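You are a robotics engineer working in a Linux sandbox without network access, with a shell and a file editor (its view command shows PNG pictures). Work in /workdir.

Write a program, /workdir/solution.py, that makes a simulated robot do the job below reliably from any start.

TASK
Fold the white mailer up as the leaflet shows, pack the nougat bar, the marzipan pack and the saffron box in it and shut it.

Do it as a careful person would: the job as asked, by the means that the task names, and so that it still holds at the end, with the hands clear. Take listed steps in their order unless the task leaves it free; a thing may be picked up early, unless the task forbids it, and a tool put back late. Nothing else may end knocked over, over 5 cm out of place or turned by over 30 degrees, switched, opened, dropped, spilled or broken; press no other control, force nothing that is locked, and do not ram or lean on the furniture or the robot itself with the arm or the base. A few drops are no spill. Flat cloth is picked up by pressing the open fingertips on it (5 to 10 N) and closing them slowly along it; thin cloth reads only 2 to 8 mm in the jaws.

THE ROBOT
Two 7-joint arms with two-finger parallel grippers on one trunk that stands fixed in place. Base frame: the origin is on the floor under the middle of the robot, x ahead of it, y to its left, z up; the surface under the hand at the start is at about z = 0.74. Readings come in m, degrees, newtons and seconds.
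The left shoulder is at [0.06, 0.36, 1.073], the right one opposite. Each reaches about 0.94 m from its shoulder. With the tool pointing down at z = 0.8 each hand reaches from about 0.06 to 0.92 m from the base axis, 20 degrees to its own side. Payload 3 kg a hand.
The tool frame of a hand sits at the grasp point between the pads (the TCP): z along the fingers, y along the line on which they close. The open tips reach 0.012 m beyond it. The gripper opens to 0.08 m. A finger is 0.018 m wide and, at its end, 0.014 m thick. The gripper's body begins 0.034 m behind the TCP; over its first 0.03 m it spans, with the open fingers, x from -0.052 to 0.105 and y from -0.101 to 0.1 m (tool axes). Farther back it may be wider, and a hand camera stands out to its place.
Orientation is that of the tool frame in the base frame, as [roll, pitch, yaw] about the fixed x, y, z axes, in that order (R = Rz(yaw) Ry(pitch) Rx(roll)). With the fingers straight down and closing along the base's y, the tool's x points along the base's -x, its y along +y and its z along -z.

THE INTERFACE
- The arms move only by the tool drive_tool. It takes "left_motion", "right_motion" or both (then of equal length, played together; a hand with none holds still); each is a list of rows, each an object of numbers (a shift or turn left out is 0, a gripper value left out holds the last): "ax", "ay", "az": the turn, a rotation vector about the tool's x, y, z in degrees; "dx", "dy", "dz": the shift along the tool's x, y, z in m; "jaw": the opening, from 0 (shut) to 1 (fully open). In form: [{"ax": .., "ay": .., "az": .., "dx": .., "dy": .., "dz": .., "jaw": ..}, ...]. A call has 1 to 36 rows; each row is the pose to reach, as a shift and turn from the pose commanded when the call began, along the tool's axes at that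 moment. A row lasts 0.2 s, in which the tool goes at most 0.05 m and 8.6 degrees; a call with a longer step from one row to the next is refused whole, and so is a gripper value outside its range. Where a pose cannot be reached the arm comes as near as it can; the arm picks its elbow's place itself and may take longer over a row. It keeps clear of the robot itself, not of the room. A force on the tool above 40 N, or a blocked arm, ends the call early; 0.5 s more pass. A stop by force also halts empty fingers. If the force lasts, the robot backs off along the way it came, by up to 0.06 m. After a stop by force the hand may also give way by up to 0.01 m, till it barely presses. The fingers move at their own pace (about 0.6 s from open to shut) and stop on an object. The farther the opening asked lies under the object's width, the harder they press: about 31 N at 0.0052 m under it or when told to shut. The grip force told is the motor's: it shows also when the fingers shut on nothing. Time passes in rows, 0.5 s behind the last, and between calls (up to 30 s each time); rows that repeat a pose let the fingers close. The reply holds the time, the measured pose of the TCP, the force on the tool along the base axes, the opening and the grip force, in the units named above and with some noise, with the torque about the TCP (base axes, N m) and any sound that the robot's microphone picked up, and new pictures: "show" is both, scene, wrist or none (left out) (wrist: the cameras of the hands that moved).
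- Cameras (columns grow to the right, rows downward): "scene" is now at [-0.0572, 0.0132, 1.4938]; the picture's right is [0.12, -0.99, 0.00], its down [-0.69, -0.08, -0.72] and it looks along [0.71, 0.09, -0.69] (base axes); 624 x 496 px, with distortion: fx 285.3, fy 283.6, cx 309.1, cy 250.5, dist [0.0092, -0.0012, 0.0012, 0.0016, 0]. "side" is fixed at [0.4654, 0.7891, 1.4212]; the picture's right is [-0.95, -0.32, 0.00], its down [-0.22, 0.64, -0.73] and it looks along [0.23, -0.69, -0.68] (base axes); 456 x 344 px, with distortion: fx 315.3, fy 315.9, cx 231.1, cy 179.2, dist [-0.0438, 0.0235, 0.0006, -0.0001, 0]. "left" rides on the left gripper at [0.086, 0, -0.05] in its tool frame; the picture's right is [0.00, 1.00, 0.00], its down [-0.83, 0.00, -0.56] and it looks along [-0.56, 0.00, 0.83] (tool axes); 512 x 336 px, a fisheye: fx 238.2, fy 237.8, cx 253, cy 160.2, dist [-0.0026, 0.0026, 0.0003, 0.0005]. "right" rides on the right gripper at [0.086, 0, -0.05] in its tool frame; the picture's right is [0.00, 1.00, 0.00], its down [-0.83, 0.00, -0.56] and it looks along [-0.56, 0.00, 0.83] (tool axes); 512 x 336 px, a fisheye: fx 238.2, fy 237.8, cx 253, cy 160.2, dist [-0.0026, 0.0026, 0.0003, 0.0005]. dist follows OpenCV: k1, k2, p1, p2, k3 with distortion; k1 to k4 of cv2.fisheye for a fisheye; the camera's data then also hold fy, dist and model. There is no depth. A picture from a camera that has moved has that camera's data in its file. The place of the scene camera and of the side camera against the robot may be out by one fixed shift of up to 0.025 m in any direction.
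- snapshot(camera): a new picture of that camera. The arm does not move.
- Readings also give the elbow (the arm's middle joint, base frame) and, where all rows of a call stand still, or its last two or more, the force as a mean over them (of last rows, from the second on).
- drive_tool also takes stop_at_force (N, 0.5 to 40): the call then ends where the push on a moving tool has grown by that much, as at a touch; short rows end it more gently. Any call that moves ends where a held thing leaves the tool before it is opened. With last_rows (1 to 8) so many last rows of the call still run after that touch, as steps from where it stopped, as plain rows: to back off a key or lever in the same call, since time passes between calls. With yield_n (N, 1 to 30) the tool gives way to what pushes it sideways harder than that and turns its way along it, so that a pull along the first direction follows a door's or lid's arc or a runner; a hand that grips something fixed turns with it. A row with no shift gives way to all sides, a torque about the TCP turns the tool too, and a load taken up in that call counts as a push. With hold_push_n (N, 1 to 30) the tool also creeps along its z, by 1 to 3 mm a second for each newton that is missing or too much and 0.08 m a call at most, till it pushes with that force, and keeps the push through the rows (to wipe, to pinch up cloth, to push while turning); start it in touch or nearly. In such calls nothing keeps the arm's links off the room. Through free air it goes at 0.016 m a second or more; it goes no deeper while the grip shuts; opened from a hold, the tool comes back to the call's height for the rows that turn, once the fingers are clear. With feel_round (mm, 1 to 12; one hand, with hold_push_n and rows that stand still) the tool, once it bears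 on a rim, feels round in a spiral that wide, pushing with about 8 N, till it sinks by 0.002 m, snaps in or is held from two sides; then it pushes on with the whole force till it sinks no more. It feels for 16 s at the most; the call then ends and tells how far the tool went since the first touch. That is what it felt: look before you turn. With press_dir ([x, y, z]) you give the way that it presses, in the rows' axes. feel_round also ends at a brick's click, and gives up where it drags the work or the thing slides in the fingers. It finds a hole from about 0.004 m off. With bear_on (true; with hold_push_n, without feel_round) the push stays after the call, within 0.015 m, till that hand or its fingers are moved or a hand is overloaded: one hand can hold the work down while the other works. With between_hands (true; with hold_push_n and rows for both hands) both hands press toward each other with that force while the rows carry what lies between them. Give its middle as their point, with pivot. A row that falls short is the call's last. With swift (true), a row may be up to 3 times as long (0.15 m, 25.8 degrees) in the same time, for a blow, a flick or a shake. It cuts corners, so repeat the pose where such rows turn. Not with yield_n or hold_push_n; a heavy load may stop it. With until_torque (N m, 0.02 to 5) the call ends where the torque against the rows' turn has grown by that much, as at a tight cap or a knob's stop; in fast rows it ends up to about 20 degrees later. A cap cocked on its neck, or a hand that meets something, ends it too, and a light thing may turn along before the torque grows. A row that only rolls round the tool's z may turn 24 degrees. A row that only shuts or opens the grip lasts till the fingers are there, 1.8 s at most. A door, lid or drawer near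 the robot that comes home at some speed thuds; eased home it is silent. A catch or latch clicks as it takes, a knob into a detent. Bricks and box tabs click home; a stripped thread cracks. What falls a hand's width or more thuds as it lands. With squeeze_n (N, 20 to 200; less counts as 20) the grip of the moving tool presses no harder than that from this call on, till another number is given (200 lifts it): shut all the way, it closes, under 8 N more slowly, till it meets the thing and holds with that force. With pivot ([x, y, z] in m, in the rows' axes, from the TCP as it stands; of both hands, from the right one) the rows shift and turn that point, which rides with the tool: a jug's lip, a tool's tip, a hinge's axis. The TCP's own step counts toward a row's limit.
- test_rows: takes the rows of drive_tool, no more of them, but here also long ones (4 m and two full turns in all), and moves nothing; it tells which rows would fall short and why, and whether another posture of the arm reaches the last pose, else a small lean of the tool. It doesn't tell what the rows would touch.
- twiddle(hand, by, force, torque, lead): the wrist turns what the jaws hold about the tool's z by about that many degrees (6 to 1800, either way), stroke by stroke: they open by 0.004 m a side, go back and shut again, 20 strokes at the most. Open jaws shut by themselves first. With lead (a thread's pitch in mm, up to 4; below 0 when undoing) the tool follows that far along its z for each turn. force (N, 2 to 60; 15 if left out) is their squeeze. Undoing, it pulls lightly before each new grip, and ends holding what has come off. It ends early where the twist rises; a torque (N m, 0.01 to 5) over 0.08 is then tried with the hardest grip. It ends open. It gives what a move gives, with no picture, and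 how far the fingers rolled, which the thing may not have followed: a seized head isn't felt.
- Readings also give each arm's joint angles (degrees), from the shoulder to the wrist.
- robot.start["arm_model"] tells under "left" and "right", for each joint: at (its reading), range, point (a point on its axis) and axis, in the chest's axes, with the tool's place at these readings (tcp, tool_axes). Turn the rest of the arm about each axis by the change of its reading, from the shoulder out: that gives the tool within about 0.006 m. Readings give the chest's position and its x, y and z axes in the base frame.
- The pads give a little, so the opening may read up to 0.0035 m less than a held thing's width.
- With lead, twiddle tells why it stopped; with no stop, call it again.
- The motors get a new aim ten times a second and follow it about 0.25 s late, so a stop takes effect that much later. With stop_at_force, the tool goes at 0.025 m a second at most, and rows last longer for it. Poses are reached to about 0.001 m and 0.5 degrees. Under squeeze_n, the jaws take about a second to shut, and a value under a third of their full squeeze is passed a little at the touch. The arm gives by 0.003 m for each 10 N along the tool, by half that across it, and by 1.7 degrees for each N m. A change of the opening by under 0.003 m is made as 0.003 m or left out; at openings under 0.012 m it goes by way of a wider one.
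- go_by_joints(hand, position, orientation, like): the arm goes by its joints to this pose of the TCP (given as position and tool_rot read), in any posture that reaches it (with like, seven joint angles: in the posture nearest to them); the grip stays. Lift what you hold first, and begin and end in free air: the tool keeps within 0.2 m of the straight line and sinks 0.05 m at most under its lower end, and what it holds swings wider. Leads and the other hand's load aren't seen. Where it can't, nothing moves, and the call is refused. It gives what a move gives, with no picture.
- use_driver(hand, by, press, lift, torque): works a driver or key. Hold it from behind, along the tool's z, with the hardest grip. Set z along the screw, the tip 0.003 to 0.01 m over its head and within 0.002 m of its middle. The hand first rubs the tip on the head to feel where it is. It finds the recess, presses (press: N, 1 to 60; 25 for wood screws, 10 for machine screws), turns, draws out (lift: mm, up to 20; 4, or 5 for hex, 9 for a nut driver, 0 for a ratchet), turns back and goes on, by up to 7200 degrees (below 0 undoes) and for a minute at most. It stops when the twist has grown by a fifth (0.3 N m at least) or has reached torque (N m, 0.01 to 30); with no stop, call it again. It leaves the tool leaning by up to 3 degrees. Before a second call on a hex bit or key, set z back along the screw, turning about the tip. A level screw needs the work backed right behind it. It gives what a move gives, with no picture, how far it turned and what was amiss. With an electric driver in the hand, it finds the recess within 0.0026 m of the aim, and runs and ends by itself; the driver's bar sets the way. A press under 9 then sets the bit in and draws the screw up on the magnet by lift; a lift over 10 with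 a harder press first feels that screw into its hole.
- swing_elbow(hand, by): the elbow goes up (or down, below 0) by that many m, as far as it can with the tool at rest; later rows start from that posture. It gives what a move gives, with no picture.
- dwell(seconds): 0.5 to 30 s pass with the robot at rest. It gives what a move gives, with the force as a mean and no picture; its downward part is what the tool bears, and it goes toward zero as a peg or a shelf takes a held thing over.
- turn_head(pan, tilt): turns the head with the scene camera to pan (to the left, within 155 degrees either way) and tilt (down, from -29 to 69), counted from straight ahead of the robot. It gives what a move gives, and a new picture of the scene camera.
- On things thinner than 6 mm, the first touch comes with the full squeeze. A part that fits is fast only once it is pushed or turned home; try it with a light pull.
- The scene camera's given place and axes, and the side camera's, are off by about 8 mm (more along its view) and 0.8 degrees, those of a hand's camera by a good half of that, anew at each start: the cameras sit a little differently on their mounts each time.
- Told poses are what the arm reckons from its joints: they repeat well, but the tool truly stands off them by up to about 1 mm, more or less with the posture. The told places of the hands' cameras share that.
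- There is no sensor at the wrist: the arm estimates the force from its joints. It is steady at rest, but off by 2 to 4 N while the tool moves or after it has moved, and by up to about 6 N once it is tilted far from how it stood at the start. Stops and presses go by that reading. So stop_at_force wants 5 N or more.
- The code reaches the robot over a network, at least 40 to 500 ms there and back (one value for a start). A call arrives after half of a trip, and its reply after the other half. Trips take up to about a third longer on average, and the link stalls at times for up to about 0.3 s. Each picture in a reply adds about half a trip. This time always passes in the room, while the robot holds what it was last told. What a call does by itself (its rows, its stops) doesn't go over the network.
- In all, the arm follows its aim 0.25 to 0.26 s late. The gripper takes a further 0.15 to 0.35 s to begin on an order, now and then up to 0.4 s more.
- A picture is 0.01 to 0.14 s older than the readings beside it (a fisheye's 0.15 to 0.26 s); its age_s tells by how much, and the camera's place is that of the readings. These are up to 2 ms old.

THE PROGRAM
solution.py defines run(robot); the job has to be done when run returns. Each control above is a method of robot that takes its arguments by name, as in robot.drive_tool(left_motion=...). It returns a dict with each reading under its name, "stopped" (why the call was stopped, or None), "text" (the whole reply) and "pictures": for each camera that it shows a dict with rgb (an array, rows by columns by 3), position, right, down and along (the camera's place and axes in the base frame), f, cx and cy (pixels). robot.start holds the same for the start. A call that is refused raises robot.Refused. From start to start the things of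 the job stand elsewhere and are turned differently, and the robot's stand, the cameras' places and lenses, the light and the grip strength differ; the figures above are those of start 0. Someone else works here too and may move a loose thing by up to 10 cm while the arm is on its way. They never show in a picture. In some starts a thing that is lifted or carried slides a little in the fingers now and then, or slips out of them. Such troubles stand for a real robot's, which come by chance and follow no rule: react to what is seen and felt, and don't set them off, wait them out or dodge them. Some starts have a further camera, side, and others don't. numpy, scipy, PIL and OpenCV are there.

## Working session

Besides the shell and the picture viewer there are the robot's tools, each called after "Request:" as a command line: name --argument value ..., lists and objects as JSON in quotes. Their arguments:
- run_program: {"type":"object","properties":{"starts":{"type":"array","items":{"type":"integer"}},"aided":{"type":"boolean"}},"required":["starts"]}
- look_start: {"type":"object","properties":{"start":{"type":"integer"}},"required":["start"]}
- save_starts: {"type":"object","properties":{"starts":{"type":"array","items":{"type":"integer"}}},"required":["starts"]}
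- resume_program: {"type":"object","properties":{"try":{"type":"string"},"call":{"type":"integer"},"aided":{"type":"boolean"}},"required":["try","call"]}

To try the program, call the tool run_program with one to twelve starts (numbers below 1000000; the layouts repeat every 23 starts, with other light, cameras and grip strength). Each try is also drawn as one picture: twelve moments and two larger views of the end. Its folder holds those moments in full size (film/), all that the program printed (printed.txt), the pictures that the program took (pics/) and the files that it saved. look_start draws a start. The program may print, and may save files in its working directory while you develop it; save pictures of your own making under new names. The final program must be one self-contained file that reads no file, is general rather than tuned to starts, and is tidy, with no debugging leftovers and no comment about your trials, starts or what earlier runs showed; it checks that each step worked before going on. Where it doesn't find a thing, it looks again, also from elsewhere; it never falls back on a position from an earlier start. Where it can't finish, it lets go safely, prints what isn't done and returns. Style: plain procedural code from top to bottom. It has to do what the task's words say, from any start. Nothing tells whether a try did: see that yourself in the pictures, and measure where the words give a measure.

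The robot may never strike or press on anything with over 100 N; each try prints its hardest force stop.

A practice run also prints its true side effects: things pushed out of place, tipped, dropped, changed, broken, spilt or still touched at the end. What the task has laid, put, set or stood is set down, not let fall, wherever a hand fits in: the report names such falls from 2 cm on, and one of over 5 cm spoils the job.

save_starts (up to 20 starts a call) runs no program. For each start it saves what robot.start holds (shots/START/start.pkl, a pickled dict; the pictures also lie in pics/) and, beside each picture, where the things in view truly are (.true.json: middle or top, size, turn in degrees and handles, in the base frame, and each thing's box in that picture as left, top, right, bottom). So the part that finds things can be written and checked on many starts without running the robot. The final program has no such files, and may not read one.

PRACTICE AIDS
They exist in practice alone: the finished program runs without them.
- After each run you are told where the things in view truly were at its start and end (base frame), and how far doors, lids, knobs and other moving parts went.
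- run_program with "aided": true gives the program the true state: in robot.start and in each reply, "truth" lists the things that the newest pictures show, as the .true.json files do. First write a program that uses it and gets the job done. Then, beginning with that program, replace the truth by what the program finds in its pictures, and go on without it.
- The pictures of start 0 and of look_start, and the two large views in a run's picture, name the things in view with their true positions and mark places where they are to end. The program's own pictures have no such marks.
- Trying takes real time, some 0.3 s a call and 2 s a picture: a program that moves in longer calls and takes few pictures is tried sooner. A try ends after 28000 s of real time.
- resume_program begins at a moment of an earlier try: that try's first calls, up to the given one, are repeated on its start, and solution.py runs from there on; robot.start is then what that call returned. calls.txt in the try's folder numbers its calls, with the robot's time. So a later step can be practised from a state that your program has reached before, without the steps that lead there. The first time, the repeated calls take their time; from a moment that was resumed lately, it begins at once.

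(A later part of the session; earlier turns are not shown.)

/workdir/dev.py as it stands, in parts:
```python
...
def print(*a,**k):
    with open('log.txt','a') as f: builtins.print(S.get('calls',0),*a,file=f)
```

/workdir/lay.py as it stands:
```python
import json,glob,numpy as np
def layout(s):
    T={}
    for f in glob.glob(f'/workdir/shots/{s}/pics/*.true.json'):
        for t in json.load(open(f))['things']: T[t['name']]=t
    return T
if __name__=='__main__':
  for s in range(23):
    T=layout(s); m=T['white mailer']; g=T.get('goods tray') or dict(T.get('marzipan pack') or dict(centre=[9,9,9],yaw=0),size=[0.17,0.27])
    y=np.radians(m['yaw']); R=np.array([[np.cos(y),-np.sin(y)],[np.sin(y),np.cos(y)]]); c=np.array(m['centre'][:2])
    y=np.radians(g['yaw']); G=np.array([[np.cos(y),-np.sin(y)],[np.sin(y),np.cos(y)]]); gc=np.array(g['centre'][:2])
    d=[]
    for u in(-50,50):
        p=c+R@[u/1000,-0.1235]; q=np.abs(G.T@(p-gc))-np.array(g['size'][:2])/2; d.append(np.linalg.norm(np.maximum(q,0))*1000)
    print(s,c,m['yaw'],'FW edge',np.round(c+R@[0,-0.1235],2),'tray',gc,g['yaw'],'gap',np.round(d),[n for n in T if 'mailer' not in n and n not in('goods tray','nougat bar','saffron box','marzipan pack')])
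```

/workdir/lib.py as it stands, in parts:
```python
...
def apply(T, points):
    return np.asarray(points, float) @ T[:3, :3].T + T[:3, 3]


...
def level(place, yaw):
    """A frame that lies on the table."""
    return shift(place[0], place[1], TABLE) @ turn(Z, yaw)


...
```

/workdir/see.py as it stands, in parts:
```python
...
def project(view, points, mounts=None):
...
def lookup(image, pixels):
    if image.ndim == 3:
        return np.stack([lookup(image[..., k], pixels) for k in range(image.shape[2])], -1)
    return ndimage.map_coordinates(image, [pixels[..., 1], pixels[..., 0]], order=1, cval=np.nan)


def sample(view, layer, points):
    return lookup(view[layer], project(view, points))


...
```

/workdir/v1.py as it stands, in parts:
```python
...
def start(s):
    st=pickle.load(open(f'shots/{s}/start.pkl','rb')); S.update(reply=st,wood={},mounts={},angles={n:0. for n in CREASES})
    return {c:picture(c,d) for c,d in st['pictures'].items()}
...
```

View /workdir/m.png

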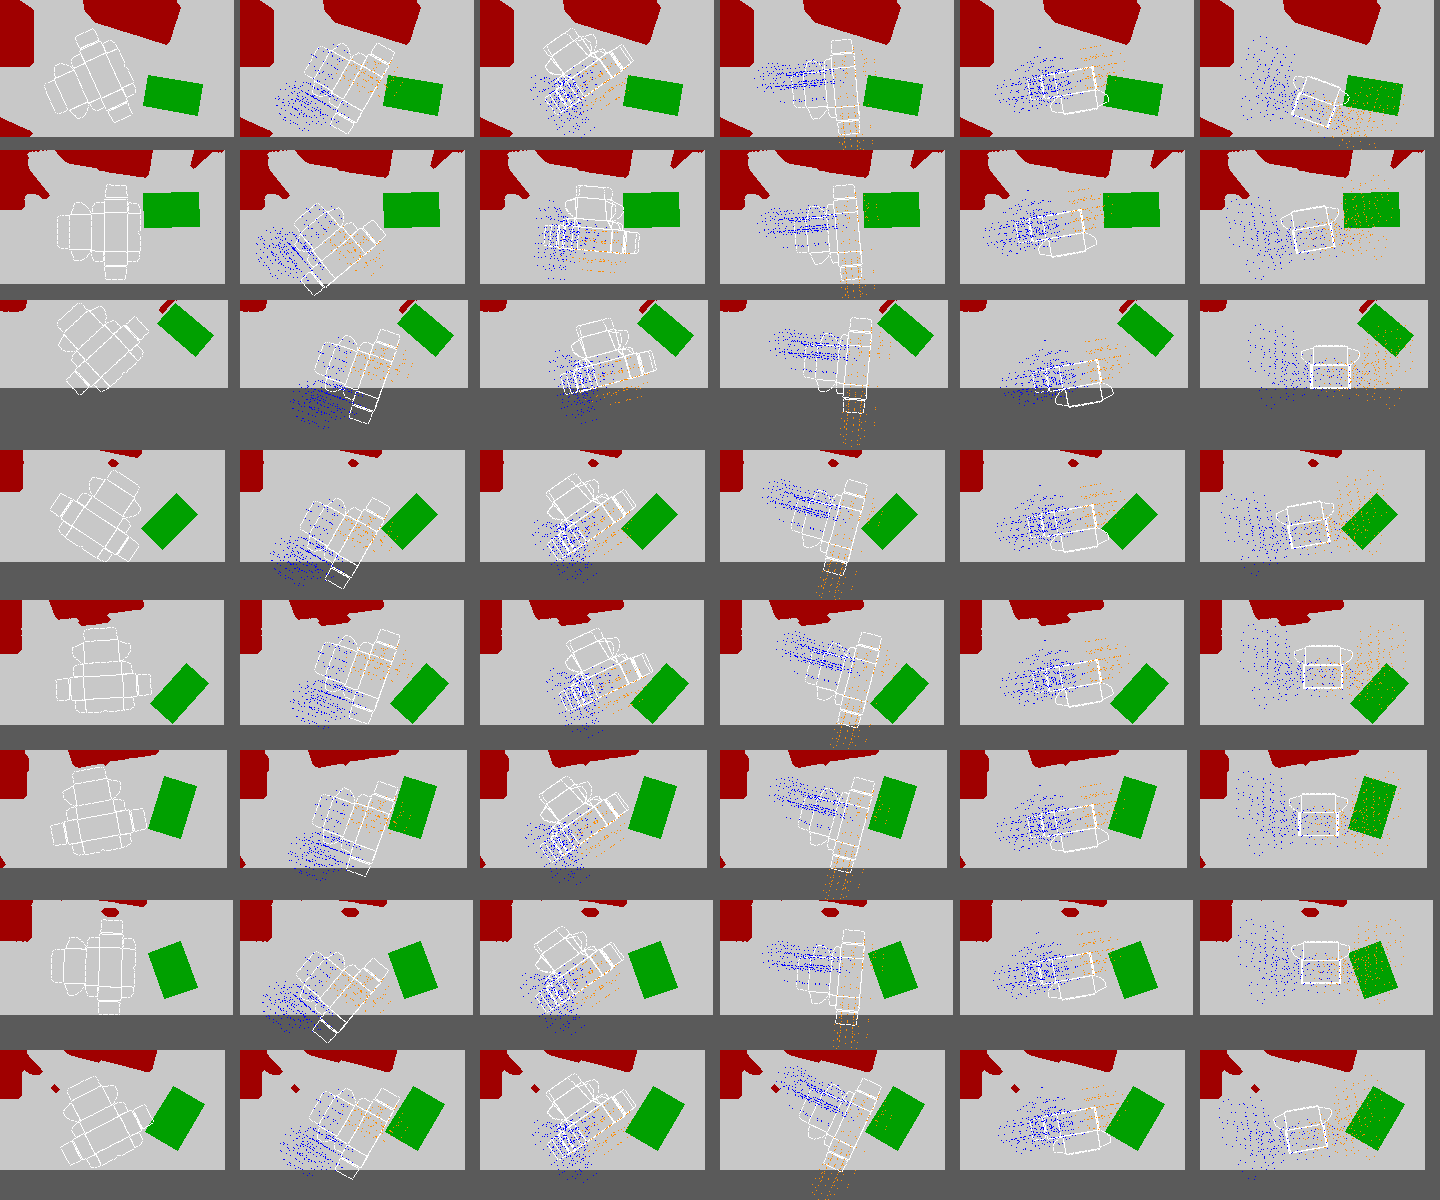

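```bash
cd /workdir && cat > g0.py <<'E'
from v1 import *
ims=[]
for s in(3,10,11,8,2,7):
    V=start(s); v=V['right']; g=layout(s)['marzipan pack']; T=level(np.array(g['centre'])*1000,g['yaw'])
    P=apply(T,np.stack(np.broadcast_arrays(*np.mgrid[-80:80:.5,-130:130:.5],23),-1))
    im=np.nan_to_num(lookup(v['rgb'].astype(float),project(v,P)))[:,:,::-1].astype(np.uint8); ims.append(im)
    t=sample(v,'tint',P); l=sample(v,'light',P)
    for n in('nougat bar','marzipan pack','saffron box'):
        g=layout(s)[n]; G=level(np.array(g['centre'])*1000,g['yaw']); a,b=np.array(g['size'][:2])*500
        Q=apply(G,np.stack(np.broadcast_arrays(*np.mgrid[-a+5:a-5:2,-b+4:b-4:2],23),-1)).reshape(-1,3); t=sample(v,'tint',Q); l=sample(v,'light',Q); ok=np.isfinite(l)
        if ok.sum()>50 and s in(3,10,8):
            _,lab,c=cv2.kmeans(np.c_[t,l][ok].astype(np.float32),3,None,(3,20,.01),3,0); print(s,n,g['size'],[(np.round(c[k],2).tolist(),round(float((lab==k).mean()),2)) for k in range(3)])
    if s in(3,10,8): print('  tray',np.nanmedian(np.c_[sample(v,'tint',apply(T,[(70,y,6) for y in range(-90,90,5)])),sample(v,'light',apply(T,[(70,y,6) for y in range(-90,90,5)]))],0)*10)
cv2.imwrite('m.png',np.vstack([np.hstack(ims[:3]),np.hstack(ims[3:])]))
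E
python3 g0.py | sed 's/\([0-9]\.[0-9][0-9]\)[0-9]*/\1/g'
```

```text
3 nougat bar [0.12, 0.04, 0.01] [([-0.20, -0.25, 5.42], 0.71), ([-0.17, -0.18, 5.17], 0.19), ([-0.11, -0.14, 4.98], 0.1)]
3 marzipan pack [0.1, 0.05, 0.01] [([0.58, -0.15, 4.36], 0.28), ([0.21, -0.20, 4.82], 0.35), ([-0.12, -0.21, 5.28], 0.37)]
3 saffron box [0.06, 0.04, 0.01] [([-0.10, -0.30, 5.15], 0.38), ([-0.00, -0.50, 4.67], 0.4), ([0.10, -0.68, 4.32], 0.23)]
  tray [-3.  -2.2 49.7]
10 nougat bar [0.12, 0.04, 0.01] [([-0.15, -0.17, 5.32], 0.26), ([-0.14, -0.15, 5.15], 0.2), ([-0.20, -0.23, 5.46], 0.53)]
10 marzipan pack [0.1, 0.05, 0.01] [([-0.12, -0.23, 5.38], 0.4), ([0.62, -0.12, 4.36], 0.2), ([0.27, -0.15, 4.86], 0.4)]
10 saffron box [0.06, 0.04, 0.01] [([-0.10, -0.31, 5.32], 0.39), ([0.01, -0.55, 4.86], 0.45), ([0.12, -0.75, 4.32], 0.16)]
  tray [-2.5 -2.  51.7]
8 nougat bar [0.12, 0.04, 0.01] [([-0.18, -0.25, 5.38], 0.35), ([-0.14, -0.18, 5.28], 0.45), ([-0.11, -0.15, 5.03], 0.2)]
8 marzipan pack [0.1, 0.05, 0.01] [([-0.11, -0.20, 5.30], 0.37), ([0.25, -0.18, 4.76], 0.38), ([0.62, -0.14, 4.25], 0.25)]
8 saffron box [0.06, 0.04, 0.01] [([-0.10, -0.28, 5.25], 0.35), ([0.01, -0.51, 4.73], 0.4), ([0.10, -0.75, 4.38], 0.25)]
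  tray [-1.6 -1.7 50.2]
```

View /workdir/m.png

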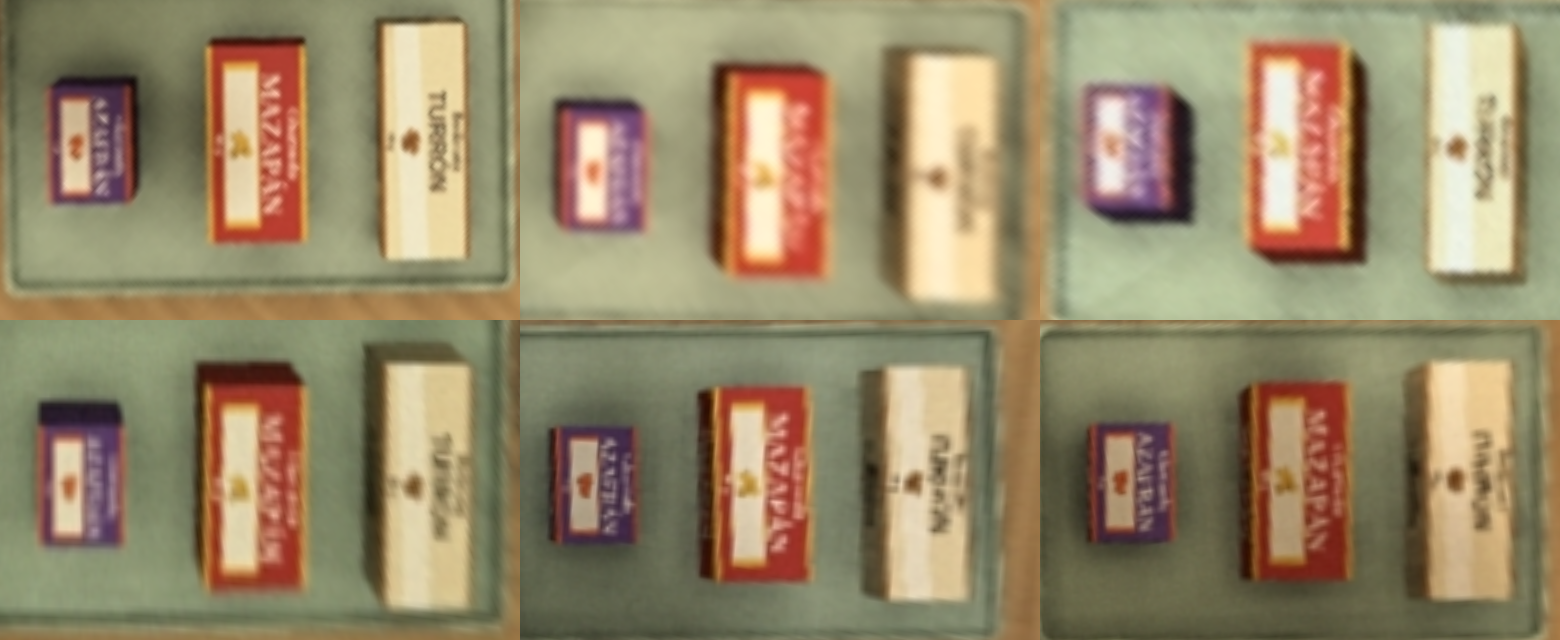

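```bash
cd /workdir && sed -n '20,200p' runs/082_start18/log.txt | grep -v '^[0-9]* *\[' | sed 's/ F\[[^]]*\]//g; s/  */ /g' | cut -c1-150
```

```text
131 squeeze l[ 44 79 210] w3 r[-95 -5 30] w19 box [-6 -6 3] [0 2 0] | FW=85 BW=91 L=-14 TF=3 lFE=89 lBE=90 lO=89 lT=83 lI=84
134 rock l[ 44 79 210] w3 r[-96 -5 30] w12 box [-3 -6 2] [0 1 0] | FW=85 BW=91 L=-14 TF=2 lFE=90 lBE=90 lO=90 lT=70 lI=106
138 squeeze l[ 45 79 211] w3 r[-95 -5 29] w9 box [-1 -6 2] [0 1 0] | FW=85 BW=91 L=-14 TF=2 lFE=90 lBE=90 lO=90 lT=70 lI=110
141 press l[ 44 79 210] w3 r[-94 -4 25] w10 box [ 1 -5 0] [0 0 0] | FW=88 BW=91 L=-13 TF=2 lFE=90 lBE=90 lO=90 lT=81 lI=100
151 (-50, 10) l[ 42 166 164] w3 r[-94 -5 25] w9 box [ 0 -2 0] [0 0 0] | L=-48 TF=8 lI=99
154 (-105, 58) l[ 42 190 62] w3 r[-94 -5 25] w9 box [ 1 -3 0] [0 0 0] | L=-102 TF=56 lI=99
157 (-112, 108) l[ 43 162 61] w3 r[-94 -6 25] w9 box [ 0 -3 0] [0 0 0] | L=-109 TF=107 lI=99
160 (-55, 55) l[ 42 149 164] w3 r[-95 -5 25] w9 box [ 0 -2 0] [0 0 0] | L=-54 TF=56 lI=99
166 flap l[-190 362 269] w30 r[-95 -5 25] w9 box [ 0 -2 0] [0 0 0] | L=-54 TF=55 lI=98 rFE=-18
177 corner l[275 102 269] w30 r[-62 -58 45] w3 box [0 1 0] [0 0 0] | L=-54 lT=82 rFE=-18
183 back ear l[67 43 42] w0 r[-61 -57 45] w3 box [0 2 0] [0 0 0] | L=-55 lT=82 rBE=172
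187 front ear l[ 67 -43 42] w0 r[-62 -58 45] w3 box [1 0 0] [ 0 0 -1] | lT=82 rFE=172
190 ears l[260 -10 130] w0 r[-62 -58 45] w3 box [0 1 0] [0 0 0] | lT=82
197 90 l[107 -5 119] w0 r[-62 -58 45] w3 box [0 1 0] [0 0 0] | lT=82 rT=6 rI=5
202 down l[88 -5 30] w50 r[-61 -58 45] w3 box [1 1 0] [0 0 0] | lT=82 rI=45
206 squeeze l[93 -5 30] w20 r[-60 -57 45] w3 box [2 0 0] [0 0 0] | lT=82 rI=75
209 rock l[95 -5 31] w10 r[-63 -58 45] w3 box [-1 0 0] [0 0 0] | lT=82 rT=78 rI=102
212 press l[95 -6 24] w10 r[-63 -58 45] w3 box [-1 0 0] [0 0 0] | lT=82
238 out l[-241 -10 260] w31 r[-29 2 139] w58 box [0 0 0] [0 0 0] | L=-56 TF=55 lT=82
249 out l[-241 -10 260] w31 r[ 26 2 140] w50 box [0 0 0] [0 0 0] | L=-56 TF=55 lT=82
260 out l[-241 -10 260] w31 r[ -1 5 149] w53 box [0 0 0] [0 0 0] | L=-56 TF=55 lT=82
269 at wings l[-115 91 115] w80 r[113 89 116] w80 box [0 0 0] [0 0 0] | L=-56 TF=55 lT=82
274 (50, 0, 0) l[-115 15 107] w3 r[113 13 107] w3 box [-1 2 0] [ 0 0 -1] | 
278 (-25, 0, 0) l[-115 84 122] w3 r[113 82 121] w3 box [-1 1 0] [ 0 0 -1] | L=-27 TF=55
282 (-25, 0, 105) l[-115 83 123] w3 r[ 79 57 133] w3 box [-2 0 0] [ 0 0 -1] | L=-26 TF=52 rW=104
286 (-25, 0, 35) l[-116 83 123] w3 r[109 68 129] w3 box [-2 0 0] [ 0 0 -1] | L=-26 TF=52 rW=34
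290 (-25, 105, 35) l[-82 59 134] w3 r[108 68 129] w3 box [-3 0 0] [ 0 0 -1] | L=-25 TF=51 lW=106 rW=34
294 (-8, 48, 48) l[-106 47 131] w3 r[104 45 130] w3 box [-2 0 0] [ 0 0 -1] | L=-7 lW=49 rW=47
299 free l[-135 20 165] w40 r[132 19 167] w40 box [-2 0 0] [ 0 0 -1] | TF=51 lW=49 rW=47
308 130 l[-163 -11 208] w40 r[ -1 58 156] w56 box [0 1 0] [0 0 0] | L=-10 TF=125 lW=49 rW=47
312 w44 l[-163 -11 208] w40 r[ -1 47 146] w44 box [0 1 0] [0 0 0] | L=-4 TF=133 lW=49 rW=47
316 w34 l[-163 -11 208] w40 r[ -2 52 146] w33 box [0 2 0] [0 0 0] | L=-4 TF=141 lW=49 rW=47
320 w24 l[-163 -11 208] w40 r[ -1 57 146] w24 box [0 5 0] [0 0 0] | L=-2 TF=150 lW=49 rW=47
325 crushed l[-164 -11 208] w40 r[ -2 41 246] w56 box [0 5 0] [0 0 0] | L=3 TF=87 lW=49 rW=47
334 ready l[-140 56 140] w40 r[138 54 142] w40 box [0 0 0] [0 0 0] | L=3 lW=49 rW=47
338 squeezed l[-94 54 141] w40 r[ 92 53 142] w40 box [0 0 0] [0 0 0] | TF=87 lW=91 rW=94
342 skewed l[-86 57 140] w40 r[ 84 55 142] w41 box [0 0 0] [0 0 0] | TF=87 lW=90 rW=92
346 15 l[-85 28 128] w40 r[ 84 26 129] w41 box [0 0 0] [0 0 0] | L=14 TF=87 lW=91 rW=92
350 30 l[-85 15 115] w40 r[ 84 14 116] w41 box [0 0 0] [0 0 0] | L=27 lW=91 rW=92
354 50 l[-85 7 96] w40 r[84 6 97] w41 box [ 0 -1 0] [0 0 0] | lW=91 rW=92
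359 one l[-90 7 95] w40 r[154 5 142] w40 box [ 0 -1 0] [0 0 0] | L=43 TF=86 lW=88 rW=88
368 on flap l[-89 8 95] w40 r[ 11 -26 121] w41 box [0 0 0] [0 0 0] | L=48 TF=93 lW=88 rW=88
373 left off l[-197 10 184] w40 r[ 11 -26 121] w41 box [0 0 0] [0 0 0] | L=48 TF=93 lW=88 rW=88
377 109 l[-197 10 184] w40 r[ 11 -18 117] w41 box [0 0 0] [0 0 0] | L=48 TF=108 lW=88 rW=88
381 119 l[-197 10 184] w40 r[ 10 -13 114] w41 box [0 3 0] [0 0 1] | L=48 TF=114 lW=88 rW=88
385 55 l[-197 10 183] w40 r[ 11 -20 104] w41 box [0 3 0] [0 0 0] | L=56 TF=113 lW=88 rW=88
389 67 l[-197 10 184] w40 r[ 11 -24 88] w41 box [0 4 0] [0 0 0] | L=67 TF=114 lW=89 rW=89
393 opened l[-197 10 184] w40 r[ 11 -38 96] w60 box [ 0 -2 0] [0 0 0] | L=66 TF=105 lW=89 rW=89
397 85 l[-197 10 184] w40 r[ 11 -42 78] w60 box [ 0 -2 0] [0 0 0] | L=82 TF=97 lW=89 rW=89
401 off l[-197 10 183] w40 r[ 11 -43 116] w60 box [ 0 -2 0] [0 0 0] | L=82 TF=97 lW=89 rW=89
406 70 l[-197 10 184] w40 r[ -1 -36 72] w0 box [ 0 -2 0] [0 0 0] | L=88 TF=91 lW=89 rW=89
410 66 l[-197 10 184] w40 r[ -1 -36 68] w0 box [ 0 -2 0] [0 0 0] | L=91 TF=89 lW=89 rW=89
414 off l[-197 10 184] w40 r[ 0 -37 161] w0 box [ 0 -2 0] [0 0 0] | L=91 TF=89 lW=89 rW=89
418 later l[-197 10 184] w40 r[ 0 -37 161] w0 box [ 0 -2 0] [0 0 0] | L=91 TF=89 lW=89 rW=89
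```

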